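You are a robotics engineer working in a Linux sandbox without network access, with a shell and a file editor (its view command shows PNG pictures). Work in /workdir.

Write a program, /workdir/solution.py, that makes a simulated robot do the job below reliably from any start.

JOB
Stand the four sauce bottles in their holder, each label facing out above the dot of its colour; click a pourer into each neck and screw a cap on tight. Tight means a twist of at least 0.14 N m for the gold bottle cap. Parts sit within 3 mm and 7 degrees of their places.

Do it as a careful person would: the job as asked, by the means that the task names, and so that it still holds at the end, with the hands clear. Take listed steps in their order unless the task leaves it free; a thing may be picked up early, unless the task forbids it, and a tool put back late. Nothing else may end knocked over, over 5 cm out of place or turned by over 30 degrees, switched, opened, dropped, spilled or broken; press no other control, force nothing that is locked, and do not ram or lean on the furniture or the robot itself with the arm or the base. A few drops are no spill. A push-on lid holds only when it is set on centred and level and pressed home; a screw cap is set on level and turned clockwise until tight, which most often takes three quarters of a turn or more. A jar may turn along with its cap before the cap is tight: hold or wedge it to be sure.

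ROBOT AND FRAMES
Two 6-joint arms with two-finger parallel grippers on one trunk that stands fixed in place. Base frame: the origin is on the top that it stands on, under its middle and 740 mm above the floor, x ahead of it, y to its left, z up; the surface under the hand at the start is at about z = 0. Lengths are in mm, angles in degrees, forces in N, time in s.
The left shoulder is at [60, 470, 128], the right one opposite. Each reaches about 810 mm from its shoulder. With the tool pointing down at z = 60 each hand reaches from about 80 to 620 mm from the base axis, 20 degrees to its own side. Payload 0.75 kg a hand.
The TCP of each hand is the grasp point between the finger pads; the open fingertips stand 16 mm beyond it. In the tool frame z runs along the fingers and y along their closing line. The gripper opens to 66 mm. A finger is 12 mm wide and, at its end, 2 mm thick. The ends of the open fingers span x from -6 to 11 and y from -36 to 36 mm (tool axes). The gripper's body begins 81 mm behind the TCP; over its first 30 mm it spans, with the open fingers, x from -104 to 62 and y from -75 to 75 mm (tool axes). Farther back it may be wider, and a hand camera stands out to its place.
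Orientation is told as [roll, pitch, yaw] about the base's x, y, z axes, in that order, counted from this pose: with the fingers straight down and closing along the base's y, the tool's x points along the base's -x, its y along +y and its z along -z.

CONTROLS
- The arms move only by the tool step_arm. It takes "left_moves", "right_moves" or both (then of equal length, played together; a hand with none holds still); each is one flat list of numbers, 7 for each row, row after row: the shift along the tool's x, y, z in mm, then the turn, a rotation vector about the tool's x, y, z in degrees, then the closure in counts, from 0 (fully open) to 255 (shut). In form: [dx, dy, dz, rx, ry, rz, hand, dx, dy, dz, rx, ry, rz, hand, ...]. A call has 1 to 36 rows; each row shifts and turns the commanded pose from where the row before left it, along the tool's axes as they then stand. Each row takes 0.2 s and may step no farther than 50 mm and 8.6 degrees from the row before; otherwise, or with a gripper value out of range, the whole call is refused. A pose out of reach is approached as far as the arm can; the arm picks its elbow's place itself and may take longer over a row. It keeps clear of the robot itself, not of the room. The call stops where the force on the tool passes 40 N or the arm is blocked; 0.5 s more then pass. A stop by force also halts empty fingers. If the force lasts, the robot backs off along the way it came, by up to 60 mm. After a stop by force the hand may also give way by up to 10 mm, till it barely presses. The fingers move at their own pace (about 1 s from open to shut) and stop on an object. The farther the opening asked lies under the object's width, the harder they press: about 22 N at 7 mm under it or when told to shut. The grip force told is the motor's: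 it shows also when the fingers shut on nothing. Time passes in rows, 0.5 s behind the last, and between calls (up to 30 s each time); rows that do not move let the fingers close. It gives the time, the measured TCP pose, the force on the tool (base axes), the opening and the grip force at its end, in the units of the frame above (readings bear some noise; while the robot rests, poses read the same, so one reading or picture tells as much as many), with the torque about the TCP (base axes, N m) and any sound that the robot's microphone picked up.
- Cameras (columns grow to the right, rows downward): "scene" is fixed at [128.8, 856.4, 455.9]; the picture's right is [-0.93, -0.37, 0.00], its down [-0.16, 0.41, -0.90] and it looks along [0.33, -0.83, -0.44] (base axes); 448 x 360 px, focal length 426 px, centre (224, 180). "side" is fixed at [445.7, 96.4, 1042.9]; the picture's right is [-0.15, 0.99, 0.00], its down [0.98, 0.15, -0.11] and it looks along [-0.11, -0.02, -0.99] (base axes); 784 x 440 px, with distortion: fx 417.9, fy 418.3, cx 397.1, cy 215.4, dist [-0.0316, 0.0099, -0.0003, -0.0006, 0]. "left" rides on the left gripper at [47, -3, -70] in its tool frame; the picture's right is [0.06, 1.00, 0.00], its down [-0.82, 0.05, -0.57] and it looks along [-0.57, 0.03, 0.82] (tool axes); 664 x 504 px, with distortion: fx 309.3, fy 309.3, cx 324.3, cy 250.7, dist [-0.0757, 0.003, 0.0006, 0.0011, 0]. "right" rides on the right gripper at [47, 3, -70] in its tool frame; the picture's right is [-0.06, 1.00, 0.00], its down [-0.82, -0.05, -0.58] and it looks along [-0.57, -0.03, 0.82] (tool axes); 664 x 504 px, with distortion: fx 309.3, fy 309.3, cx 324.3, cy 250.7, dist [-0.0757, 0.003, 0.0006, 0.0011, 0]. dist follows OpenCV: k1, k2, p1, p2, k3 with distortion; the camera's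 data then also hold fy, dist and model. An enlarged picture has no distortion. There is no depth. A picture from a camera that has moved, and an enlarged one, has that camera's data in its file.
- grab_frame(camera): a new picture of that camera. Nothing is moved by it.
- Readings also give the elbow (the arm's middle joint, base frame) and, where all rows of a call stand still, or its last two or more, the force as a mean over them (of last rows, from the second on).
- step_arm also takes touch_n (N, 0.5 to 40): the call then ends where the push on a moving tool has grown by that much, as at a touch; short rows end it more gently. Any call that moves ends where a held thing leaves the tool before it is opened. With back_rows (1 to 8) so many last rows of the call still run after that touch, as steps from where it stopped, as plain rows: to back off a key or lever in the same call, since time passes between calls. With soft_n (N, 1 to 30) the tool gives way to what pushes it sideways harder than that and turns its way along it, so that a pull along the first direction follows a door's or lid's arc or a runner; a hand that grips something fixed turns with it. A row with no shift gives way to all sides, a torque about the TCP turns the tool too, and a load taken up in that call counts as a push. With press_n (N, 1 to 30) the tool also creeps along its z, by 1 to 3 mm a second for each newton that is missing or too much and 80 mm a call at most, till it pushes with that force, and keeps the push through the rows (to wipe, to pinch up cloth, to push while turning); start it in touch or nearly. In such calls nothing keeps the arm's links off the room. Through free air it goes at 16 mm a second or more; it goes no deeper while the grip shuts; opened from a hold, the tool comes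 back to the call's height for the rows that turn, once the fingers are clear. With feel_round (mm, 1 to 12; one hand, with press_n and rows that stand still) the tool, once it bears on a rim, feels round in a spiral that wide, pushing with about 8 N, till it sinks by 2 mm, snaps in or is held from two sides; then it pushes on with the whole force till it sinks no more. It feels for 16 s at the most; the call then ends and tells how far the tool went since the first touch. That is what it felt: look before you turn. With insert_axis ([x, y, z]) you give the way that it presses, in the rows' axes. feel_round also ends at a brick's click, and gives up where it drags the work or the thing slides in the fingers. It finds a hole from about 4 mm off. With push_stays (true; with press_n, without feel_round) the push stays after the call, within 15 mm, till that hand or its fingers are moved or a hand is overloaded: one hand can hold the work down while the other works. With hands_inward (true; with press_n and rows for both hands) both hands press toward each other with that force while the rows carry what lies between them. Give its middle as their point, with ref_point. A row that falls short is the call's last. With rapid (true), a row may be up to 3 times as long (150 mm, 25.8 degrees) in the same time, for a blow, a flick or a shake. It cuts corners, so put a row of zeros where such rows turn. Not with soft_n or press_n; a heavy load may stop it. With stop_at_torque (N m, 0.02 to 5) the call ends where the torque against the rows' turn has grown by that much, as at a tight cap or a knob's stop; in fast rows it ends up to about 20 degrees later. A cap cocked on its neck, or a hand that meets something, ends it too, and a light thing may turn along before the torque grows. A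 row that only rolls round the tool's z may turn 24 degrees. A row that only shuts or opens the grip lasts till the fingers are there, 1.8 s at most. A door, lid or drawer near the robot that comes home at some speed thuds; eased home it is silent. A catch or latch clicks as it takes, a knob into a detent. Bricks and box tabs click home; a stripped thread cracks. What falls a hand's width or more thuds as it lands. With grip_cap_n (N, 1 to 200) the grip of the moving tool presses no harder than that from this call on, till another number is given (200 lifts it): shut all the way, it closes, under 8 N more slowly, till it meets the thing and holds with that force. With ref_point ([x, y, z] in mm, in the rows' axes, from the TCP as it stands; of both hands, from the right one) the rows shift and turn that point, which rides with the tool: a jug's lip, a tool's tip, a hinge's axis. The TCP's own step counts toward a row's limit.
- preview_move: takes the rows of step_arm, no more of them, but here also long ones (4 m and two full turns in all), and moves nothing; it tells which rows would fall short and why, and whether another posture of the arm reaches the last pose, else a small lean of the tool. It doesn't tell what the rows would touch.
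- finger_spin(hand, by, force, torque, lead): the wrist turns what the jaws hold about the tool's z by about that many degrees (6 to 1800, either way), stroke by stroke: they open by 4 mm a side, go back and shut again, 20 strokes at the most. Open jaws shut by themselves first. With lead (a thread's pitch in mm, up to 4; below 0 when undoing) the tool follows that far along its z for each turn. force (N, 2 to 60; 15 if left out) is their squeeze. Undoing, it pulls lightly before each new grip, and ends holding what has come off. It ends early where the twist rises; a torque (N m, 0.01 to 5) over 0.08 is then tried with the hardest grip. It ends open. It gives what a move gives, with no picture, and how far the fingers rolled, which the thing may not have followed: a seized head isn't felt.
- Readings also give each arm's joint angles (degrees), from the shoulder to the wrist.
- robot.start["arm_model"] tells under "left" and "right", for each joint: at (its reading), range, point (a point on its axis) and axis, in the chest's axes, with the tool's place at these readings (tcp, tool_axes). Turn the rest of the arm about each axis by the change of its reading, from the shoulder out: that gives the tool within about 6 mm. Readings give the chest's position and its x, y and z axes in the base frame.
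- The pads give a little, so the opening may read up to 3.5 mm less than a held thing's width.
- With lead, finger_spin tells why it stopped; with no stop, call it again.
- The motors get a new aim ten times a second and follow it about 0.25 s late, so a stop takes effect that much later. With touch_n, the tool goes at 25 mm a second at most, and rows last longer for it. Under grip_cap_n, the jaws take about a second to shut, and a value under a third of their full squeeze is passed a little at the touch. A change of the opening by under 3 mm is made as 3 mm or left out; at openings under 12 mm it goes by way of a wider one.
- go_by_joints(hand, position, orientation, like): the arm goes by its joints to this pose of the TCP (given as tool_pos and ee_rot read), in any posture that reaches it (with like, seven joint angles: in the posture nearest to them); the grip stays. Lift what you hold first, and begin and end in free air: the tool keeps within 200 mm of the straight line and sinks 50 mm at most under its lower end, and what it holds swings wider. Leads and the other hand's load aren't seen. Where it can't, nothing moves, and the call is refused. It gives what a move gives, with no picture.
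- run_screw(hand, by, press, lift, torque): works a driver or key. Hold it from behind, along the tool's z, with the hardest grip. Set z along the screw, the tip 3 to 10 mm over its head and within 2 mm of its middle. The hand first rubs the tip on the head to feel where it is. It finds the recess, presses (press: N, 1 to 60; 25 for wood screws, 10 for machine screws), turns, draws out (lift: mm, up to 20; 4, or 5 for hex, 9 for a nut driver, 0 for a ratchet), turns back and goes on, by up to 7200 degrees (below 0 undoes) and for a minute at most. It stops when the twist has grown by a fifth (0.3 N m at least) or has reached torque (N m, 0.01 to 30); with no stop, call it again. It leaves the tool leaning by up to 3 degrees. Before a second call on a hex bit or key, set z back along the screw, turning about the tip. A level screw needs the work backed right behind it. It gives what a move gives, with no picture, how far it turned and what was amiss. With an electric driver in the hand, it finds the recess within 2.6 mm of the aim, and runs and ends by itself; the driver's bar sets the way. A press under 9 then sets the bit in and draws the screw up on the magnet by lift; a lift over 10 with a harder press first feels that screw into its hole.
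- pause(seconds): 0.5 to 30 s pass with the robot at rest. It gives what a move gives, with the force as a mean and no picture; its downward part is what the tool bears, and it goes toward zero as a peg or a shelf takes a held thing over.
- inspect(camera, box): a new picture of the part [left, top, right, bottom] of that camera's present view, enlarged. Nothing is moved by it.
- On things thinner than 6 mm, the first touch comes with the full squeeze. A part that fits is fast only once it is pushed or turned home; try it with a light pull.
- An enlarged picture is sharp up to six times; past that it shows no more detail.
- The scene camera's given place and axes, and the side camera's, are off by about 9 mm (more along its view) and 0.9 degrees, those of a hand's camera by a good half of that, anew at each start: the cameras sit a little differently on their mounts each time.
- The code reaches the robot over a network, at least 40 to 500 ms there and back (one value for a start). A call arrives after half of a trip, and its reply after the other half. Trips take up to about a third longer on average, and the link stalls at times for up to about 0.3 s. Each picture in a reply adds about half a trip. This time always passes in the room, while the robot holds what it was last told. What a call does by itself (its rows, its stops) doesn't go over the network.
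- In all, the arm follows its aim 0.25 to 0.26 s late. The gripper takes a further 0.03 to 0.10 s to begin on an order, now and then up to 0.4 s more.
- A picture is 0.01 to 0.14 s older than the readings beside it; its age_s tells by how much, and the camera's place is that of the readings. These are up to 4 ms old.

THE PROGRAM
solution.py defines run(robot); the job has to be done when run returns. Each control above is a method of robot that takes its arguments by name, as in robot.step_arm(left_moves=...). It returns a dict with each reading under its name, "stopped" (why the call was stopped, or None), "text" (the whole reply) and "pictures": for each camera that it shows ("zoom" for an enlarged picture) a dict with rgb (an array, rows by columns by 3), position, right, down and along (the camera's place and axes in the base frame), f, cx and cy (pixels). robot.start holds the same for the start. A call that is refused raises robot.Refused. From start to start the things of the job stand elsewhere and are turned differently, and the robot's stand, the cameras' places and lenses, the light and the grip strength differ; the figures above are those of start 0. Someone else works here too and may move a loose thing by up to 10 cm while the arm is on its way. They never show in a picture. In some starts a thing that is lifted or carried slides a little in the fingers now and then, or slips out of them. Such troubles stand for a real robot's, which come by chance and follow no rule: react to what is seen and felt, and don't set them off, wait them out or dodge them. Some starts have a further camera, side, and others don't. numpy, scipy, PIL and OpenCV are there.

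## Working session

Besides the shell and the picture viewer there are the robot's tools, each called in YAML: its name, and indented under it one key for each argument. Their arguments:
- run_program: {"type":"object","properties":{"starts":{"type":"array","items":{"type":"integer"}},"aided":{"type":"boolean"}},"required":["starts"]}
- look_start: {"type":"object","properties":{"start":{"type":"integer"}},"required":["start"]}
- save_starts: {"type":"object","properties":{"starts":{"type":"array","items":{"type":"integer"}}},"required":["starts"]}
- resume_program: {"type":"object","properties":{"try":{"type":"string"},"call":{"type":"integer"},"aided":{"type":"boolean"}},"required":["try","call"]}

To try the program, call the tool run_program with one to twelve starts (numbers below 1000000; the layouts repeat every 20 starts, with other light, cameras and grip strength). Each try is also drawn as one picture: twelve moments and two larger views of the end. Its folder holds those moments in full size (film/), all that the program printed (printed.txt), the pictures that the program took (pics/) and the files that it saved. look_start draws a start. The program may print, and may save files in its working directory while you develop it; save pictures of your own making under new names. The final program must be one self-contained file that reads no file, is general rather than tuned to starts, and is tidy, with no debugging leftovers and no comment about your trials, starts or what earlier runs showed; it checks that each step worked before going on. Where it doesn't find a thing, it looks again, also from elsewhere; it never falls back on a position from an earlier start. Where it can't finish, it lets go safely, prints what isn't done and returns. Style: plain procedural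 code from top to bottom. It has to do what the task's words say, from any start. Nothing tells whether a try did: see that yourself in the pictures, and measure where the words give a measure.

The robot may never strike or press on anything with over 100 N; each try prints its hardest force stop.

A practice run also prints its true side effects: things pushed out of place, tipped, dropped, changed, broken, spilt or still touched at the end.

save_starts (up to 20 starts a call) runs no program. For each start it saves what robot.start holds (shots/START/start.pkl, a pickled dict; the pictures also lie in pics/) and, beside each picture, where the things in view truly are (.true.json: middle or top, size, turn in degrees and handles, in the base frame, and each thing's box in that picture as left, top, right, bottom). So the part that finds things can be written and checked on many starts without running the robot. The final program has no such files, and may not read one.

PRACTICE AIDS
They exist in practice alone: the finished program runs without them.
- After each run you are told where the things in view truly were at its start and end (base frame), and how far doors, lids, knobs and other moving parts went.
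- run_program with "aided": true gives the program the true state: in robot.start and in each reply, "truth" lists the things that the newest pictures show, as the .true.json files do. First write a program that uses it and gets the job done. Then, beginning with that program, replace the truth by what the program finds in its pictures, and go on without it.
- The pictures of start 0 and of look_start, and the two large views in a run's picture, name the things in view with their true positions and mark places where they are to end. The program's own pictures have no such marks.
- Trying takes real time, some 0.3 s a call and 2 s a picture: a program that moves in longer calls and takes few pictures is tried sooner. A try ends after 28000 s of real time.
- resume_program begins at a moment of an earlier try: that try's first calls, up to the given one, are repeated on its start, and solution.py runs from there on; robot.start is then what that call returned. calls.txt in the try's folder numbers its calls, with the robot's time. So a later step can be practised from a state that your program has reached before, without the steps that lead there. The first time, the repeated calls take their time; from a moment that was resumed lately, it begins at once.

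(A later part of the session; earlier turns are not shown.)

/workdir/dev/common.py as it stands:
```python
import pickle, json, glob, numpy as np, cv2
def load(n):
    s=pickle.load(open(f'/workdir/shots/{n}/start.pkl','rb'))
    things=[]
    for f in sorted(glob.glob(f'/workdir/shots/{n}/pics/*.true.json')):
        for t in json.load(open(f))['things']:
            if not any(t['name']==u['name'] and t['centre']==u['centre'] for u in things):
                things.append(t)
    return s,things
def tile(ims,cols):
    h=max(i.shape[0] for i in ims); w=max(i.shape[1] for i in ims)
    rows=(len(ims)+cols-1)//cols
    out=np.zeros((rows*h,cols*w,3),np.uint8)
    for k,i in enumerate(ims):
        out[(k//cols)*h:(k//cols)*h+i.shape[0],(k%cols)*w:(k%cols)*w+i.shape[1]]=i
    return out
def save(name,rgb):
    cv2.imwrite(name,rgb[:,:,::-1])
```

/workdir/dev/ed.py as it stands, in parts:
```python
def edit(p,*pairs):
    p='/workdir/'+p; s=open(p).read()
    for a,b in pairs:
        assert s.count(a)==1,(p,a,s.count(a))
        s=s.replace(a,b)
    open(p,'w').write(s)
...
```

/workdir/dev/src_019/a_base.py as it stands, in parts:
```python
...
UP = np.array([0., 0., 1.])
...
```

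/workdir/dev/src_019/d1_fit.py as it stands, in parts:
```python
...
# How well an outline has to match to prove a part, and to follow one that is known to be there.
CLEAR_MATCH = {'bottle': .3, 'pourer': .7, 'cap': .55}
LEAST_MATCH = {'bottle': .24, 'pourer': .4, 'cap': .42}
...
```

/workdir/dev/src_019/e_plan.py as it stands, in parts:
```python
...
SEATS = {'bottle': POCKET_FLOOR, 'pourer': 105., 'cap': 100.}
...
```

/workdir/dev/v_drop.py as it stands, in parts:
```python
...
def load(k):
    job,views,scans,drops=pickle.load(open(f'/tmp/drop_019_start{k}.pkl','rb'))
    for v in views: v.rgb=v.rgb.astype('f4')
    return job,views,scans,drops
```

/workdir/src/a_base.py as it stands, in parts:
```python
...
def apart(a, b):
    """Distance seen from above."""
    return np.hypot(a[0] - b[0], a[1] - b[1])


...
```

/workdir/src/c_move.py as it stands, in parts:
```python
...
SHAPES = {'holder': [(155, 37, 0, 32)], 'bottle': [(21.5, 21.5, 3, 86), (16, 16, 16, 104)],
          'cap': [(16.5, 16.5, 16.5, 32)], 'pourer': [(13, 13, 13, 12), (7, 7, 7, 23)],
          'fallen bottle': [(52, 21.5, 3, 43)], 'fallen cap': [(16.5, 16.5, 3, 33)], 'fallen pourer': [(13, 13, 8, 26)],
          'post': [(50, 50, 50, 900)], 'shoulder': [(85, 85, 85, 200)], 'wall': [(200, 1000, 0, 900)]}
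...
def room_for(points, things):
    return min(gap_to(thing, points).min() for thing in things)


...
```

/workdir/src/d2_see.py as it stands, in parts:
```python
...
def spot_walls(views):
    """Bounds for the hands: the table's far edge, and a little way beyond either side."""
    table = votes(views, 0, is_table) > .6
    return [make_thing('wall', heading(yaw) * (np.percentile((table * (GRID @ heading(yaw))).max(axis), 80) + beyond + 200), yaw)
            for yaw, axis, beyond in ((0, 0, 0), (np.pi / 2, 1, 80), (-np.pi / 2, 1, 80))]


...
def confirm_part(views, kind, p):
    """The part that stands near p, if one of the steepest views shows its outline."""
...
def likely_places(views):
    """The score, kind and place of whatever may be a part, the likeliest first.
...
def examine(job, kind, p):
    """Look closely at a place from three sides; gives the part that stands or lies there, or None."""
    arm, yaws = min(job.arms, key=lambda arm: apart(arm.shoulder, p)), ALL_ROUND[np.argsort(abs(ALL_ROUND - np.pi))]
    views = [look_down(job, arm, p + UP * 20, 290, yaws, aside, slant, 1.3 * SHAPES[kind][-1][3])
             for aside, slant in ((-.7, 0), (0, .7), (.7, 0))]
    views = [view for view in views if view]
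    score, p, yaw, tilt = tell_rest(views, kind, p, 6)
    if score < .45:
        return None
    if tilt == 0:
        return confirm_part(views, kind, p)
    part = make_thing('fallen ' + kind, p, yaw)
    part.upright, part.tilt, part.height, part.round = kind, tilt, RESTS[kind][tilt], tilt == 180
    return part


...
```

```bash
cd /workdir && cat > /tmp/t1b.py <<'E'
exec(open('/workdir/dev/data.py').read())
real={k:[] for k in SEATS}; fake={k:[] for k in SEATS}
for f in sorted(glob.glob('/tmp/first_*.pkl')):
    job,views=pickle.load(open(f,'rb'))
    for v in views: v.rgb=v.rgb.astype('f4')
    old=[t for t in job.things if t.kind in SEATS]
    fixed=[t for t in job.things if t.kind not in SEATS]+spot_walls(views)
    best={}
    for value,kind,p in likely_places(views):
        if room_for(p[None]+5*UP,fixed)<SHAPES[kind][0][0]/2: continue
        part=confirm_part(views,kind,p)
        o=min(old,key=lambda t:apart(t.p,p))
        if o.kind==kind and apart(o.p,p)<12: best[id(o)]=max(best.get(id(o),(0,)),(round(float(value*(part.score if part else 0)),2),kind,f[11:-4]))
        elif part: fake[kind].append((round(float(value*part.score),2),o.kind[0],int(apart(o.p,p)),f[11:-4]))
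    for v,kind,n in best.values(): real[kind].append((v,n))
for k in SEATS: print(k,len(real[k]),sorted(real[k])[:5],'\n   fake',sorted(fake[k])[-5:])
E
python3 /tmp/t1b.py
```

```text
bottle 96 [(0.5, '018_start12'), (0.59, '018_start15'), (0.6, '016_start7'), (0.64, '018_start12'), (0.69, '016_start7')] 
   fake [(0.26, 'c', 1, '018_start18'), (0.27, 'c', 1, '018_start14'), (0.27, 'c', 1, '018_start36'), (0.29, 'c', 2, '018_start26'), (0.64, 'b', 12, '016_start7')]
pourer 96 [(0.57, '016_start1'), (0.63, '018_start11'), (0.64, '018_start14'), (0.7, '016_start13'), (0.7, '018_start14')] 
   fake [(0.18, 'c', 11, '018_start10')]
cap 95 [(0.24, '016_start13'), (0.3, '016_start3'), (0.34, '016_start8'), (0.35, '016_start7'), (0.37, '016_start3')] 
   fake [(0.44, 'b', 4, '016_start0'), (0.44, 'b', 4, '018_start14'), (0.44, 'b', 5, '018_start15'), (0.45, 'b', 1, '016_start2'), (0.55, 'b', 3, '018_start18')]
```

```bash
cd /workdir && python3 - <<'E'
exec(open('/workdir/dev/ed.py').read())
edit('src/d1_fit.py',("CLEAR_MATCH = {'bottle': .3,","CLEAR_MATCH = {'bottle': .38,"))
edit('src/d2_see.py',("    if score < .45:\n        return None\n    if tilt == 0","    if score < .6:\n        return None\n    if tilt == 0"))
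E
./mk.sh
```

```text
(no output)
```

run_program:
  starts: [11,15,24,36,3,9,41,42,47,50,52,58]
  aided: true

```text
start 11: the program ran to its end; ended at 1154 s after 551 calls; force stops 0; side effects: none; picture: runs/021_start11/film.png
truly, at the start (base frame, mm): oak bottle holder middle [294.0, -69.0, 16.0], turned 170.0 degrees; chocolate sauce bottle middle [335.0, -446.0, 52.0], turned 150.0 degrees; raspberry sauce bottle middle [388.0, 160.0, 52.0], turned 156.0 degrees; lemon sauce bottle middle [440.0, -225.0, 52.0], turned -129.0 degrees; blueberry sauce bottle middle [402.0, 247.0, 52.0], turned 32.0 degrees; white pourer middle [450.0, 183.0, 12.0], turned -87.0 degrees; white pourer middle [612.0, 249.0, 12.0], turned 4.0 degrees; white pourer middle [162.0, 340.0, 12.0], turned 73.0 degrees; white pourer middle [284.0, 159.0, 12.0], turned 148.0 degrees; gold bottle cap middle [144.0, -248.0, 16.0], turned -26.0 degrees; gold bottle cap middle [267.0, -299.0, 16.0], turned 154.0 degrees; gold bottle cap middle [326.0, -168.0, 16.0], turned 171.0 degrees; gold bottle cap middle [248.0, -235.0, 16.0], turned 23.0 degrees; bottling leaflet middle [594.0, -49.0, 133.0], turned -86.0 degrees
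truly, at the end (base frame, mm): oak bottle holder middle [293.0, -70.0, 16.0], turned 170.0 degrees; chocolate sauce bottle middle [403.0, -89.0, 62.0], turned 168.0 degrees; raspberry sauce bottle middle [330.0, -76.0, 62.0], turned 169.0 degrees; lemon sauce bottle middle [257.0, -63.0, 62.0], turned 170.0 degrees; blueberry sauce bottle middle [184.0, -50.0, 62.0], turned 169.0 degrees; white pourer middle [330.0, -76.0, 117.0], turned 169.0 degrees; white pourer middle [184.0, -50.0, 117.0], turned 105.0 degrees; white pourer middle [257.0, -63.0, 117.0], turned 0.0 degrees; white pourer middle [403.0, -89.0, 117.0], turned 23.0 degrees; gold bottle cap middle [403.0, -89.0, 116.0], turned 105.0 degrees; gold bottle cap middle [330.0, -76.0, 116.0], turned -66.0 degrees; gold bottle cap middle [184.0, -50.0, 116.0], turned 105.0 degrees; gold bottle cap middle [257.0, -63.0, 116.0], turned -157.0 degrees
Done: four bottles stand in the holder, with pourers clicked in and caps tight.
troubles: ['a pourer is not where it was']

start 15: the program ran to its end; ended at 1241 s after 589 calls; force stops 0; side effects: none; picture: runs/021_start15/film.png
truly, at the start (base frame, mm): oak bottle holder middle [427.0, -33.0, 16.0], turned -87.0 degrees; chocolate sauce bottle middle [181.0, -164.0, 52.0], turned 91.0 degrees; raspberry sauce bottle middle [353.0, 313.0, 52.0], turned -74.0 degrees; lemon sauce bottle middle [220.0, 0.0, 52.0], turned 51.0 degrees; blueberry sauce bottle middle [282.0, 170.0, 52.0], turned 42.0 degrees; white pourer middle [590.0, 399.0, 12.0], turned -83.0 degrees; white pourer middle [455.0, 275.0, 12.0], turned 167.0 degrees; white pourer middle [296.0, 63.0, 12.0], turned 115.0 degrees; white pourer middle [540.0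, 278.0, 12.0], turned 90.0 degrees; gold bottle cap middle [507.0, -4.0, 16.0], turned 97.0 degrees; gold bottle cap middle [517.0, -314.0, 16.0], turned 10.0 degrees; gold bottle cap middle [280.0, -323.0, 16.0], turned -119.0 degrees; gold bottle cap middle [335.0, -188.0, 16.0], turned 166.0 degrees; bottling leaflet middle [645.0, 12.0, 133.0], turned -91.0 degrees
truly, at the end (base frame, mm): oak bottle holder middle [370.0, -9.0, 16.0], turned -82.0 degrees; chocolate sauce bottle middle [354.0, 101.0, 62.0], turned -84.0 degrees; raspberry sauce bottle middle [365.0, 28.0, 62.0], turned -84.0 degrees; lemon sauce bottle middle [376.0, -45.0, 62.0], turned -82.0 degrees; blueberry sauce bottle middle [386.0, -119.0, 62.0], turned -84.0 degrees; white pourer middle [365.0, 28.0, 117.0], turned -3.0 degrees; white pourer middle [354.0, 101.0, 117.0], turned -55.0 degrees; white pourer middle [376.0, -45.0, 117.0], turned 103.0 degrees; white pourer middle [386.0, -119.0, 117.0], turned 99.0 degrees; gold bottle cap middle [354.0, 101.0, 116.0], turned 174.0 degrees; gold bottle cap middle [386.0, -119.0, 116.0], turned -167.0 degrees; gold bottle cap middle [376.0, -45.0, 116.0], turned 63.0 degrees; gold bottle cap middle [365.0, 28.0, 116.0], turned 157.0 degrees
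Done: four bottles stand in the holder, with pourers clicked in and caps tight.
troubles: ['a cap is not where it was']

start 24: the program ran to its end; ended at 1169 s after 537 calls; force stops 0; side effects: none; picture: runs/021_start24/film.png
truly, at the start (base frame, mm): oak bottle holder middle [261.0, 9.0, 16.0], turned 128.0 degrees; chocolate sauce bottle middle [432.0, -107.0, 52.0], turned -103.0 degrees; raspberry sauce bottle middle [344.0, 215.0, 52.0], turned -67.0 degrees; lemon sauce bottle middle [280.0, -362.0, 52.0], turned -157.0 degrees; blueberry sauce bottle middle [101.0, 203.0, 52.0], turned -154.0 degrees; white pourer middle [432.0, 69.0, 12.0], turned -162.0 degrees; white pourer middle [435.0, 283.0, 12.0], turned -8.0 degrees; white pourer middle [241.0, 236.0, 12.0], turned 75.0 degrees; white pourer middle [403.0, 350.0, 12.0], turned 171.0 degrees; gold bottle cap middle [206.0, -192.0, 16.0], turned 16.0 degrees; gold bottle cap middle [300.0, -209.0, 16.0], turned -3.0 degrees; gold bottle cap middle [389.0, -230.0, 16.0], turned 104.0 degrees; gold bottle cap middle [91.0, -320.0, 16.0], turned -74.0 degrees
truly, at the end (base frame, mm): oak bottle holder middle [261.0, 9.0, 16.0], turned 128.0 degrees; chocolate sauce bottle middle [328.0, -79.0, 62.0], turned 125.0 degrees; raspberry sauce bottle middle [284.0, -20.0, 62.0], turned 125.0 degrees; lemon sauce bottle middle [238.0, 38.0, 62.0], turned 126.0 degrees; blueberry sauce bottle middle [193.0, 97.0, 62.0], turned 126.0 degrees; white pourer middle [328.0, -79.0, 117.0], turned -46.0 degrees; white pourer middle [284.0, -20.0, 117.0], turned -114.0 degrees; white pourer middle [238.0, 38.0, 117.0], turned -146.0 degrees; white pourer middle [193.0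, 97.0, 117.0], turned -85.0 degrees; gold bottle cap middle [328.0, -79.0, 116.0], turned 156.0 degrees; gold bottle cap middle [284.0, -20.0, 116.0], turned 175.0 degrees; gold bottle cap middle [238.0, 38.0, 116.0], turned 167.0 degrees; gold bottle cap middle [193.0, 97.0, 116.0], turned -77.0 degrees
Done: four bottles stand in the holder, with pourers clicked in and caps tight.
troubles: []

start 36: the program ran to its end; ended at 1278 s after 520 calls; force stops 0; side effects: none; picture: runs/021_start36/film.png
truly, at the start (base frame, mm): oak bottle holder middle [222.0, -17.0, 16.0], turned -4.0 degrees; chocolate sauce bottle middle [441.0, -401.0, 52.0], turned -54.0 degrees; raspberry sauce bottle middle [259.0, 97.0, 52.0], turned -77.0 degrees; lemon sauce bottle middle [168.0, -303.0, 52.0], turned 66.0 degrees; blueberry sauce bottle middle [97.0, 257.0, 52.0], turned 26.0 degrees; white pourer middle [228.0, 170.0, 12.0], turned -41.0 degrees; white pourer middle [375.0, 254.0, 12.0], turned 107.0 degrees; white pourer middle [300.0, 249.0, 12.0], turned 162.0 degrees; white pourer middle [132.0, 126.0, 12.0], turned -75.0 degrees; gold bottle cap middle [316.0, -295.0, 16.0], turned -141.0 degrees; gold bottle cap middle [211.0, -207.0, 16.0], turned 93.0 degrees; gold bottle cap middle [353.0, -382.0, 16.0], turned 31.0 degrees; gold bottle cap middle [126.0, -171.0, 16.0], turned -134.0 degrees; bottling leaflet middle [537.0, -8.0, 133.0], turned -88.0 degrees
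truly, at the end (base frame, mm): oak bottle holder middle [281.0, -4.0, 16.0], turned -34.0 degrees; chocolate sauce bottle middle [188.0, 58.0, 62.0], turned -35.0 degrees; raspberry sauce bottle middle [250.0, 17.0, 62.0], turned -37.0 degrees; lemon sauce bottle middle [311.0, -24.0, 62.0], turned -35.0 degrees; blueberry sauce bottle middle [373.0, -65.0, 62.0], turned -36.0 degrees; white pourer middle [250.0, 17.0, 117.0], turned 108.0 degrees; white pourer middle [373.0, -65.0, 117.0], turned -15.0 degrees; white pourer middle [188.0, 58.0, 117.0], turned -66.0 degrees; white pourer middle [311.0, -24.0, 117.0], turned -135.0 degrees; gold bottle cap middle [311.0, -24.0, 116.0], turned 48.0 degrees; gold bottle cap middle [373.0, -65.0, 116.0], turned -118.0 degrees; gold bottle cap middle [250.0, 17.0, 116.0], turned -119.0 degrees; gold bottle cap middle [188.0, 58.0, 116.0], turned 42.0 degrees
Done: four bottles stand in the holder, with pourers clicked in and caps tight.
troubles: []

start 3: the program ran to its end; ended at 1257 s after 516 calls; force stops 0; side effects: none; picture: runs/021_start3/film.png
truly, at the start (base frame, mm): oak bottle holder middle [266.0, -60.0, 16.0], turned 91.0 degrees; chocolate sauce bottle middle [409.0, -2.0, 52.0], turned -138.0 degrees; raspberry sauce bottle middle [379.0, 154.0, 52.0], turned 72.0 degrees; lemon sauce bottle middle [411.0, -266.0, 52.0], turned -98.0 degrees; blueberry sauce bottle middle [439.0, 297.0, 52.0], turned 12.0 degrees; white pourer middle [287.0, 300.0, 12.0], turned -70.0 degrees; white pourer middle [157.0, 85.0, 12.0], turned -51.0 degrees; white pourer middle [542.0, 238.0, 12.0], turned 168.0 degrees; white pourer middle [397.0, 68.0, 12.0], turned -7.0 degrees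; gold bottle cap middle [475.0, -351.0, 16.0], turned 147.0 degrees; gold bottle cap middle [313.0, -276.0, 16.0], turned -110.0 degrees; gold bottle cap middle [391.0, -110.0, 16.0], turned -74.0 degrees; gold bottle cap middle [386.0, -366.0, 16.0], turned -39.0 degrees
truly, at the end (base frame, mm): oak bottle holder middle [266.0, -60.0, 16.0], turned 91.0 degrees; chocolate sauce bottle middle [267.0, -171.0, 62.0], turned 88.0 degrees; raspberry sauce bottle middle [266.0, -97.0, 62.0], turned 88.0 degrees; lemon sauce bottle middle [265.0, -23.0, 62.0], turned 89.0 degrees; blueberry sauce bottle middle [264.0, 51.0, 62.0], turned 89.0 degrees; white pourer middle [264.0, 51.0, 117.0], turned 53.0 degrees; white pourer middle [267.0, -171.0, 117.0], turned 140.0 degrees; white pourer middle [265.0, -23.0, 117.0], turned -38.0 degrees; white pourer middle [266.0, -97.0, 117.0], turned 167.0 degrees; gold bottle cap middle [265.0, -23.0, 116.0], turned -10.0 degrees; gold bottle cap middle [266.0, -97.0, 116.0], turned 26.0 degrees; gold bottle cap middle [264.0, 51.0, 116.0], turned -23.0 degrees; gold bottle cap middle [267.0, -171.0, 116.0], turned 153.0 degrees
Done: four bottles stand in the holder, with pourers clicked in and caps tight.
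troubles: []

start 9: the program ran to its end; ended at 1131 s after 567 calls; force stops 0; side effects: none; picture: runs/021_start9/film.png
truly, at the start (base frame, mm): oak bottle holder middle [363.0, 92.0, 16.0], turned -178.0 degrees; chocolate sauce bottle middle [464.0, -81.0, 52.0], turned -111.0 degrees; raspberry sauce bottle middle [307.0, 229.0, 52.0], turned -2.0 degrees; lemon sauce bottle middle [327.0, -41.0, 52.0], turned -138.0 degrees; blueberry sauce bottle middle [578.0, 361.0, 52.0], turned 180.0 degrees; white pourer middle [439.0, 320.0, 12.0], turned 42.0 degrees; white pourer middle [247.0, 365.0, 12.0], turned 27.0 degrees; white pourer middle [459.0, 188.0, 12.0], turned -54.0 degrees; white pourer middle [473.0, 384.0, 12.0], turned -5.0 degrees; gold bottle cap middle [448.0, -278.0, 16.0], turned -41.0 degrees; gold bottle cap middle [497.0, -150.0, 16.0], turned 88.0 degrees; gold bottle cap middle [321.0, -271.0, 16.0], turned -73.0 degrees; gold bottle cap middle [355.0, -122.0, 16.0], turned 46.0 degrees; bottling leaflet middle [652.0, 69.0, 133.0], turned -91.0 degrees
truly, at the end (base frame, mm): oak bottle holder middle [347.0, 109.0, 16.0], turned -169.0 degrees; chocolate sauce bottle middle [456.0, 129.0, 62.0], turned -172.0 degrees; raspberry sauce bottle middle [383.0, 116.0, 62.0], turned -171.0 degrees; lemon sauce bottle middle [311.0, 102.0, 62.0], turned -171.0 degrees; blueberry sauce bottle middle [238.0, 88.0, 62.0], turned -171.0 degrees; white pourer middle [383.0, 116.0, 117.0], turned 166.0 degrees; white pourer middle [456.0, 129.0, 117.0], turned 175.0 degrees; white pourer middle [238.0, 88.0, 117.0], turned 147.0 degrees; white pourer middle [311.0, 102.0, 117.0], turned 118.0 degrees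; gold bottle cap middle [238.0, 88.0, 116.0], turned -143.0 degrees; gold bottle cap middle [383.0, 116.0, 116.0], turned 29.0 degrees; gold bottle cap middle [311.0, 102.0, 116.0], turned -178.0 degrees; gold bottle cap middle [456.0, 129.0, 116.0], turned -45.0 degrees
Done: four bottles stand in the holder, with pourers clicked in and caps tight.
troubles: []

start 41: the program ran to its end; ended at 1168 s after 522 calls; force stops 0; side effects: none; picture: runs/021_start41/film.png
truly, at the start (base frame, mm): oak bottle holder middle [424.0, 87.0, 16.0], turned 119.0 degrees; chocolate sauce bottle middle [202.0, 48.0, 52.0], turned -87.0 degrees; raspberry sauce bottle middle [300.0, 453.0, 52.0], turned 93.0 degrees; lemon sauce bottle middle [390.0, -310.0, 52.0], turned 21.0 degrees; blueberry sauce bottle middle [419.0, 349.0, 52.0], turned 111.0 degrees; white pourer middle [285.0, 70.0, 12.0], turned -4.0 degrees; white pourer middle [199.0, 103.0, 12.0], turned -73.0 degrees; white pourer middle [176.0, 161.0, 12.0], turned -136.0 degrees; white pourer middle [271.0, 391.0, 12.0], turned -173.0 degrees; gold bottle cap middle [191.0, -130.0, 16.0], turned -29.0 degrees; gold bottle cap middle [337.0, -133.0, 16.0], turned 164.0 degrees; gold bottle cap middle [430.0, -167.0, 16.0], turned 126.0 degrees; gold bottle cap middle [186.0, -234.0, 16.0], turned -17.0 degrees; bottling leaflet middle [645.0, 122.0, 133.0], turned -90.0 degrees
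truly, at the end (base frame, mm): oak bottle holder middle [361.0, 74.0, 16.0], turned 92.0 degrees; chocolate sauce bottle middle [364.0, -37.0, 62.0], turned 90.0 degrees; raspberry sauce bottle middle [362.0, 37.0, 62.0], turned 91.0 degrees; lemon sauce bottle middle [360.0, 111.0, 62.0], turned 90.0 degrees; blueberry sauce bottle middle [358.0, 185.0, 62.0], turned 89.0 degrees; white pourer middle [364.0, -37.0, 117.0], turned 84.0 degrees; white pourer middle [358.0, 185.0, 117.0], turned 138.0 degrees; white pourer middle [360.0, 111.0, 117.0], turned 44.0 degrees; white pourer middle [362.0, 37.0, 117.0], turned -36.0 degrees; gold bottle cap middle [362.0, 37.0, 116.0], turned 90.0 degrees; gold bottle cap middle [360.0, 111.0, 116.0], turned -16.0 degrees; gold bottle cap middle [358.0, 185.0, 116.0], turned 23.0 degrees; gold bottle cap middle [364.0, -37.0, 116.0], turned 135.0 degrees
Done: four bottles stand in the holder, with pourers clicked in and caps tight.
troubles: []

start 42: the program ran to its end; ended at 1487 s after 593 calls; force stops 0; side effects: none; picture: runs/021_start42/film.png
truly, at the start (base frame, mm): oak bottle holder middle [171.0, 112.0, 16.0], turned -1.0 degrees; chocolate sauce bottle middle [187.0, -353.0, 52.0], turned -65.0 degrees; raspberry sauce bottle middle [510.0, 341.0, 52.0], turned -9.0 degrees; lemon sauce bottle middle [547.0, -321.0, 52.0], turned 50.0 degrees; blueberry sauce bottle middle [463.0, 201.0, 52.0], turned 132.0 degrees; white pourer middle [457.0, 5.0, 12.0], turned -152.0 degrees; white pourer middle [220.0, 237.0, 12.0], turned -147.0 degrees; white pourer middle [322.0, -93.0, 12.0], turned -121.0 degrees; white pourer middle [383.0, 307.0, 12.0], turned 101.0 degrees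; gold bottle cap middle [289.0, -4.0, 16.0], turned 139.0 degrees; gold bottle cap middle [301.0, -266.0, 16.0], turned 0.0 degrees; gold bottle cap middle [373.0, -32.0, 16.0], turned 26.0 degrees; gold bottle cap middle [164.0, -44.0, 16.0], turned -152.0 degrees; bottling leaflet middle [608.0, -38.0, 133.0], turned -91.0 degrees
truly, at the end (base frame, mm): oak bottle holder middle [252.0, 127.0, 16.0], turned -44.0 degrees; chocolate sauce bottle middle [172.0, 203.0, 62.0], turned -46.0 degrees; raspberry sauce bottle middle [226.0, 152.0, 62.0], turned -46.0 degrees; lemon sauce bottle middle [279.0, 101.0, 62.0], turned -46.0 degrees; blueberry sauce bottle middle [333.0, 50.0, 62.0], turned -45.0 degrees; white pourer middle [279.0, 101.0, 117.0], turned -70.0 degrees; white pourer middle [226.0, 152.0, 117.0], turned -73.0 degrees; white pourer middle [333.0, 50.0, 117.0], turned -65.0 degrees; white pourer middle [172.0, 203.0, 117.0], turned -140.0 degrees; gold bottle cap middle [172.0, 203.0, 116.0], turned -148.0 degrees; gold bottle cap middle [333.0, 50.0, 116.0], turned 145.0 degrees; gold bottle cap middle [279.0, 101.0, 116.0], turned 169.0 degrees; gold bottle cap middle [226.0, 152.0, 116.0], turned -29.0 degrees
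Done: four bottles stand in the holder, with pourers clicked in and caps tight.
troubles: ['a pourer is not where it was']

start 47: the program ran to its end; ended at 1284 s after 570 calls; force stops 0; side effects: none; picture: runs/021_start47/film.png
truly, at the start (base frame, mm): oak bottle holder middle [285.0, -143.0, 16.0], turned -179.0 degrees; chocolate sauce bottle middle [449.0, -455.0, 52.0], turned 137.0 degrees; raspberry sauce bottle middle [367.0, 231.0, 52.0], turned -78.0 degrees; lemon sauce bottle middle [458.0, -342.0, 52.0], turned 41.0 degrees; blueberry sauce bottle middle [204.0, 242.0, 52.0], turned -91.0 degrees; white pourer middle [366.0, 86.0, 12.0], turned -5.0 degrees; white pourer middle [312.0, 155.0, 12.0], turned 170.0 degrees; white pourer middle [462.0, 291.0, 12.0], turned -99.0 degrees; white pourer middle [435.0, -12.0, 12.0], turned 18.0 degrees; gold bottle cap middle [156.0, -296.0, 16.0], turned 106.0 degrees; gold bottle cap middle [282.0, 41.0, 16.0], turned -107.0 degrees; gold bottle cap middle [381.0, -243.0, 16.0], turned 129.0 degrees; gold bottle cap middle [318.0, -315.0, 16.0], turned -90.0 degrees
truly, at the end (base frame, mm): oak bottle holder middle [285.0, -143.0, 16.0], turned -180.0 degrees; chocolate sauce bottle middle [396.0, -142.0, 62.0], turned 178.0 degrees; raspberry sauce bottle middle [322.0, -143.0, 62.0], turned 179.0 degrees; lemon sauce bottle middle [248.0, -143.0, 62.0], turned 178.0 degrees; blueberry sauce bottle middle [174.0, -144.0, 62.0], turned 179.0 degrees; white pourer middle [322.0, -143.0, 117.0], turned -138.0 degrees; white pourer middle [248.0, -143.0, 117.0], turned 42.0 degrees; white pourer middle [174.0, -144.0, 117.0], turned 123.0 degrees; white pourer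 middle [396.0, -142.0, 117.0], turned -86.0 degrees; gold bottle cap middle [396.0, -142.0, 116.0], turned -115.0 degrees; gold bottle cap middle [174.0, -144.0, 116.0], turned 76.0 degrees; gold bottle cap middle [248.0, -143.0, 116.0], turned 47.0 degrees; gold bottle cap middle [322.0, -143.0, 116.0], turned 89.0 degrees
Done: four bottles stand in the holder, with pourers clicked in and caps tight.
troubles: ['a pourer is not where it was']

start 50: the program ran to its end; ended at 1051 s after 499 calls; force stops 0; side effects: none; picture: runs/021_start50/film.png
truly, at the start (base frame, mm): oak bottle holder middle [251.0, 210.0, 16.0], turned 166.0 degrees; chocolate sauce bottle middle [407.0, -104.0, 52.0], turned 89.0 degrees; raspberry sauce bottle middle [509.0, 151.0, 52.0], turned 31.0 degrees; lemon sauce bottle middle [161.0, 80.0, 52.0], turned 2.0 degrees; blueberry sauce bottle middle [269.0, 434.0, 52.0], turned -41.0 degrees; white pourer middle [486.0, 303.0, 12.0], turned -139.0 degrees; white pourer middle [286.0, -90.0, 12.0], turned 166.0 degrees; white pourer middle [474.0, 356.0, 12.0], turned -5.0 degrees; white pourer middle [336.0, 416.0, 12.0], turned -91.0 degrees; gold bottle cap middle [523.0, -3.0, 16.0], turned -49.0 degrees; gold bottle cap middle [350.0, -331.0, 16.0], turned 103.0 degrees; gold bottle cap middle [485.0, 69.0, 16.0], turned 38.0 degrees; gold bottle cap middle [314.0, -256.0, 16.0], turned -110.0 degrees; bottling leaflet middle [666.0, 7.0, 133.0], turned -90.0 degrees
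truly, at the end (base frame, mm): oak bottle holder middle [251.0, 210.0, 16.0], turned 166.0 degrees; chocolate sauce bottle middle [359.0, 183.0, 62.0], turned 164.0 degrees; raspberry sauce bottle middle [287.0, 201.0, 62.0], turned 164.0 degrees; lemon sauce bottle middle [215.0, 218.0, 62.0], turned 164.0 degrees; blueberry sauce bottle middle [143.0, 236.0, 62.0], turned 164.0 degrees; white pourer middle [215.0, 218.0, 117.0], turned -24.0 degrees; white pourer middle [143.0, 236.0, 117.0], turned -45.0 degrees; white pourer middle [287.0, 201.0, 117.0], turned 150.0 degrees; white pourer middle [359.0, 183.0, 117.0], turned 41.0 degrees; gold bottle cap middle [287.0, 201.0, 116.0], turned 139.0 degrees; gold bottle cap middle [143.0, 236.0, 116.0], turned -77.0 degrees; gold bottle cap middle [359.0, 183.0, 116.0], turned -174.0 degrees; gold bottle cap middle [215.0, 218.0, 116.0], turned 114.0 degrees
Done: four bottles stand in the holder, with pourers clicked in and caps tight.
troubles: []

start 52: the program ran to its end; ended at 1107 s after 549 calls; force stops 0; side effects: none; picture: runs/021_start52/film.png
truly, at the start (base frame, mm): oak bottle holder middle [387.0, -10.0, 16.0], turned 96.0 degrees; chocolate sauce bottle middle [265.0, -245.0, 52.0], turned -6.0 degrees; raspberry sauce bottle middle [219.0, 188.0, 52.0], turned -63.0 degrees; lemon sauce bottle middle [312.0, -415.0, 52.0], turned 126.0 degrees; blueberry sauce bottle middle [352.0, 352.0, 52.0], turned -122.0 degrees; white pourer middle [270.0, -28.0, 12.0], turned -160.0 degrees; white pourer middle [216.0, 114.0, 12.0], turned 178.0 degrees; white pourer middle [523.0, 231.0, 12.0], turned -127.0 degrees; white pourer middle [366.0, 202.0, 12.0], turned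 30.0 degrees; gold bottle cap middle [110.0, -61.0, 16.0], turned 46.0 degrees; gold bottle cap middle [261.0, -151.0, 16.0], turned 31.0 degrees; gold bottle cap middle [335.0, -304.0, 16.0], turned -150.0 degrees; gold bottle cap middle [177.0, -147.0, 16.0], turned 11.0 degrees; bottling leaflet middle [593.0, -105.0, 133.0], turned -92.0 degrees
truly, at the end (base frame, mm): oak bottle holder middle [351.0, -5.0, 16.0], turned 92.0 degrees; chocolate sauce bottle middle [355.0, -116.0, 62.0], turned 90.0 degrees; raspberry sauce bottle middle [353.0, -42.0, 62.0], turned 90.0 degrees; lemon sauce bottle middle [349.0, 32.0, 62.0], turned 90.0 degrees; blueberry sauce bottle middle [347.0, 106.0, 62.0], turned 91.0 degrees; white pourer middle [355.0, -116.0, 117.0], turned 42.0 degrees; white pourer middle [349.0, 32.0, 117.0], turned -18.0 degrees; white pourer middle [347.0, 106.0, 117.0], turned -161.0 degrees; gold bottle cap middle [349.0, 32.0, 116.0], turned -150.0 degrees; gold bottle cap middle [347.0, 106.0, 116.0], turned -101.0 degrees; gold bottle cap middle [355.0, -116.0, 116.0], turned 27.0 degrees; gold bottle cap middle [353.0, -42.0, 116.0], turned 150.0 degrees
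Done: four bottles stand in the holder, with pourers clicked in and caps tight.
troubles: []

start 58: the program ran to its end; ended at 1202 s after 529 calls; force stops 0; side effects: none; picture: runs/021_start58/film.png
truly, at the start (base frame, mm): oak bottle holder middle [361.0, 199.0, 16.0], turned -84.0 degrees; chocolate sauce bottle middle [353.0, -279.0, 52.0], turned -123.0 degrees; raspberry sauce bottle middle [480.0, 151.0, 52.0], turned -83.0 degrees; lemon sauce bottle middle [481.0, -273.0, 52.0], turned -114.0 degrees; blueberry sauce bottle middle [470.0, 339.0, 52.0], turned 28.0 degrees; white pourer middle [259.0, 166.0, 12.0], turned -166.0 degrees; white pourer middle [85.0, 181.0, 12.0], turned -41.0 degrees; white pourer middle [272.0, 393.0, 12.0], turned 123.0 degrees; white pourer middle [448.0, 252.0, 12.0], turned 46.0 degrees; gold bottle cap middle [411.0, -34.0, 16.0], turned -55.0 degrees; gold bottle cap middle [406.0, -122.0, 16.0], turned 146.0 degrees; gold bottle cap middle [468.0, 63.0, 16.0], turned 38.0 degrees; gold bottle cap middle [173.0, 19.0, 16.0], turned -35.0 degrees; bottling leaflet middle [656.0, 22.0, 133.0], turned -90.0 degrees
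truly, at the end (base frame, mm): oak bottle holder middle [361.0, 199.0, 16.0], turned -84.0 degrees; chocolate sauce bottle middle [350.0, 309.0, 62.0], turned -87.0 degrees; raspberry sauce bottle middle [357.0, 236.0, 62.0], turned -87.0 degrees; lemon sauce bottle middle [365.0, 162.0, 62.0], turned -86.0 degrees; blueberry sauce bottle middle [372.0, 89.0, 62.0], turned -85.0 degrees; white pourer middle [357.0, 236.0, 117.0], turned 90.0 degrees; white pourer middle [372.0, 89.0, 117.0], turned 69.0 degrees; white pourer middle [350.0, 309.0, 117.0], turned -106.0 degrees; white pourer middle [365.0, 162.0, 117.0], turned -169.0 degrees; gold bottle cap middle [365.0, 162.0, 116.0], turned 151.0 degrees; gold bottle cap middle [372.0, 89.0, 116.0], turned -13.0 degrees; gold bottle cap middle [350.0, 309.0, 116.0], turned -146.0 degrees; gold bottle cap middle [357.0, 236.0, 116.0], turned 132.0 degrees
Done: four bottles stand in the holder, with pourers clicked in and caps tight.
troubles: []
```

View /workdir/runs/021_start42/film.png

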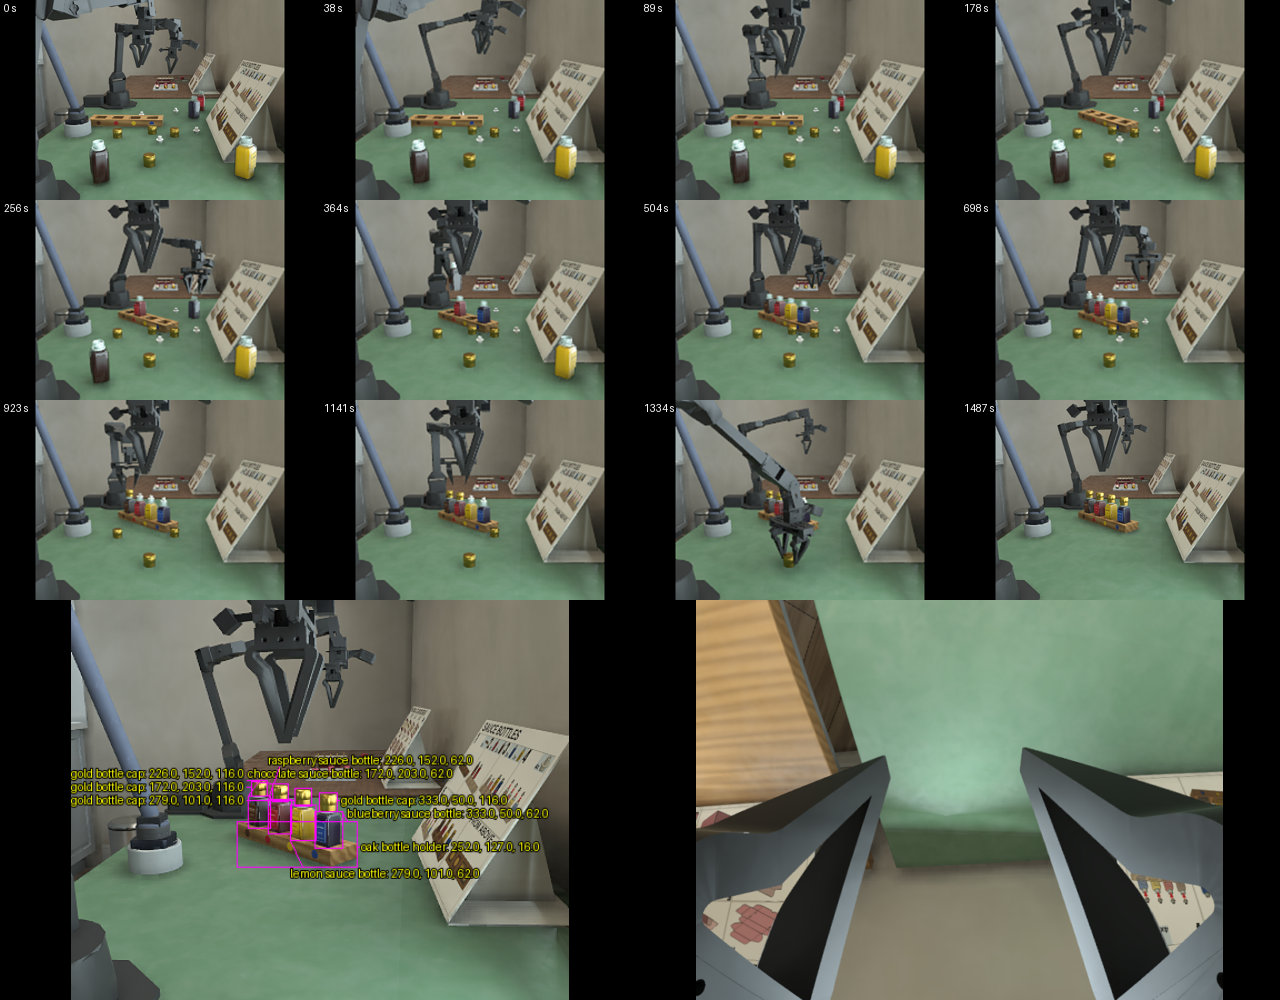

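```bash
cd /workdir; python3 dev/stats.py '021_*' | cut -c1-170; grep -c "snap" runs/021_start52/say.txt; grep -h "real" runs/021_*/say.txt | tr '\n' ';'
```

```text
confirm tq             n=73 med 0.35 | 0.05@50:370 0.08@9:559 0.11@15:515 | 0.62@3:357 0.63@58:395 0.71@36:358
feel bottle            n=4 med 2.04 | 0.98@9:157 1.39@47:101 2.69@9:92 | 1.39@47:101 2.69@9:92 3.33@36:123
feel pourer            n=48 med 1.20 | 0.10@36:222 0.22@15:225 0.22@47:304 | 4.26@11:250 4.42@52:324 5.90@11:284
grasp                  n=369 med 32.60 | 20.20@15:84 20.50@15:465 20.60@15:218 | 33.70@47:433 33.80@11:389 34.00@58:309
hand score bottle      n=171 med 0.91 | 0.45@3:81 0.55@3:85 0.59@9:86 | 0.99@9:177 1.00@11:102 1.00@58:108
hand score cap         n=121 med 0.81 | 0.60@58:492 0.65@47:436 0.67@58:346 | 0.93@15:433 0.93@9:382 0.94@24:424
hand score pourer      n=120 med 0.83 | 0.64@47:197 0.65@11:283 0.66@11:359 | 0.97@11:227 0.97@42:325 0.97@47:300
hand x bottle          n=71 med 2.68 | -11.01@36:143 -10.41@24:97 -4.63@42:175 | 4.60@36:111 8.64@3:127 17.00@24:133
hand x cap             n=73 med 0.81 | -5.16@58:346 -4.41@24:485 -4.13@42:409 | 3.92@42:538 8.54@15:433 10.51@50:328
hand x pourer          n=72 med 2.21 | -5.06@24:294 -3.95@58:255 -0.30@11:300 | 9.43@36:253 9.93@3:293 10.26@24:247
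hand z bottle          n=71 med 65.31 | 62.44@58:178 62.75@47:73 62.76@41:134 | 70.81@47:133 71.11@41:112 71.52@36:179
hand z cap             n=73 med 28.34 | 24.74@15:508 24.89@3:474 25.29@58:411 | 31.68@15:447 32.33@9:382 32.55@58:346
hand z pourer          n=72 med 29.30 | 25.26@3:308 26.28@15:239 26.82@9:238 | 31.52@11:280 32.71@11:244 32.74@15:261
hand zerr bottle       n=171 med 0.50 | -0.80@24:97 -0.70@11:72 -0.70@42:114 | 3.20@15:87 3.30@15:180 3.40@15:156
hand zerr cap          n=121 med 0.00 | -2.20@24:503 -1.60@24:382 -1.50@41:359 | 3.00@15:508 3.20@3:474 5.60@15:511
hand zerr pourer       n=120 med 0.30 | -2.20@58:255 -1.90@11:283 -1.80@24:229 | 2.70@15:303 3.40@3:308 3.70@3:311
holder count           n=66 med 95.50 | 51.00@58:140 52.00@15:156 53.00@9:192 | 238.00@9:63 240.00@15:50 261.00@52:71
picks                  n=225 med 1.00 | 1.00@11:108 1.00@11:123 1.00@11:145 | 1.00@9:515 1.00@9:77 1.00@9:99
score bottle loose     n=142 med 0.95 | 0.61@50:133 0.61@52:189 0.61@52:191 | 1.00@3:120 1.00@3:122 1.00@36:189
score bottle seated    n=96 med 0.92 | 0.75@58:269 0.77@41:273 0.80@52:237 | 0.98@42:205 0.99@50:163 0.99@58:112
score cap loose        n=146 med 0.92 | 0.77@15:503 0.77@41:399 0.77@42:465 | 0.99@58:337 1.00@36:459 1.00@42:401
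score cap seated       n=195 med 0.78 | 0.51@58:503 0.55@50:413 0.58@15:551 | 0.91@3:503 0.91@3:514 0.92@9:394
score pourer loose     n=146 med 1.00 | 0.87@3:217 0.87@3:287 0.87@36:248 | 1.00@9:253 1.00@9:271 1.00@9:273
score pourer seated    n=96 med 0.95 | 0.71@24:320 0.74@41:293 0.74@52:508 | 1.00@58:224 1.00@58:291 1.00@58:361
snap                   n=52 med 1.00 | 0.00@36:123 0.00@47:101 0.00@9:157 | 1.00@9:245 1.00@9:265 1.00@9:284
tilt bottle            n=171 med 1.00 | 0.00@11:118 0.00@11:133 0.00@11:137 | 2.00@3:178 2.00@58:101 2.00@58:140
tilt cap               n=121 med 1.00 | 0.00@11:515 0.00@15:386 0.00@15:493 | 2.00@58:427 2.00@58:495 12.00@15:511
tilt pourer            n=120 med 1.00 | 0.00@15:318 0.00@24:229 0.00@24:232 | 4.00@47:197 6.00@3:308 6.00@3:311
trim xy                n=513 med 0.64 | 0.04@52:192 0.06@15:323 0.07@47:303 | 2.07@36:120 2.19@42:534 3.23@42:199
trim z                 n=513 med 0.44 | -3.84@15:289 -2.98@42:436 -2.88@52:403 | 3.86@52:139 4.18@3:109 4.69@9:154
width bottle           n=71 med 42.60 | 42.30@9:105 42.30@9:128 42.30@9:145 | 42.80@24:71 42.80@24:94 42.80@42:149
width cap              n=220 med 31.60 | 30.80@36:464 30.80@9:313 30.90@11:404 | 32.10@42:421 32.10@42:501 33.10@15:553
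width holder           n=6 med 29.00 | 28.90@36:52 29.00@41:53 29.00@52:75 | 29.00@9:52 29.10@42:51 29.30@15:54
width pourer           n=72 med 12.10 | 11.80@52:314 11.90@9:257 11.90@9:276 | 12.20@9:213 12.20@9:235 12.30@42:287
zerr bottle loose      n=142 med 0.00 | -3.30@11:67 -2.10@47:113 -2.00@47:150 | 4.00@3:98 4.30@42:170 4.70@42:128
zerr bottle seated     n=96 med -0.40 | -2.20@24:85 -1.70@11:143 -1.50@42:205 | 1.10@52:121 1.20@15:100 1.30@15:169
zerr cap loose         n=146 med 0.00 | -1.90@11:368 -1.90@11:415 -1.90@11:462 | 2.70@50:382 3.10@50:442 3.70@42:528
zerr cap seated        n=195 med -0.50 | -2.50@24:457 -2.50@24:519 -2.40@11:439 | 4.00@15:579 4.20@47:415 12.60@15:551
zerr pourer loose      n=146 med 0.00 | -3.10@58:250 -2.30@42:282 -2.00@47:348 | 2.20@3:198 2.70@42:318 4.00@3:287
zerr pourer seated     n=96 med 0.10 | -1.60@24:500 -1.20@24:237 -1.20@3:244 | 1.40@52:266 1.50@15:228 1.60@3:211
4
551 real 1511.29 cpu 92.27;589 real 1627.50 cpu 86.87;537 real 1456.67 cpu 77.06;516 real 1537.17 cpu 82.00;520 real 1559.61 cpu 67.41;522 real 1535.97 cpu 85.12;593 real 1788.59 cpu 99.69;570 real 1648.53 cpu 109.29;499 real 1358.41 cpu 79.03;549 real 1428.89 cpu 82.95;529 real 1504.29 cpu 76.43;567 real 1494.39 cpu 88.49;/workdir/dev/stats.py:18: SyntaxWarning: invalid escape sequence '\S'
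  m=re.search(r'in hand \[(.*?)\] lean '+num+' (\S+) w '+num+r' at \[(.*?)\] err \[(.*?)\] tilt (\S+)',l)
```

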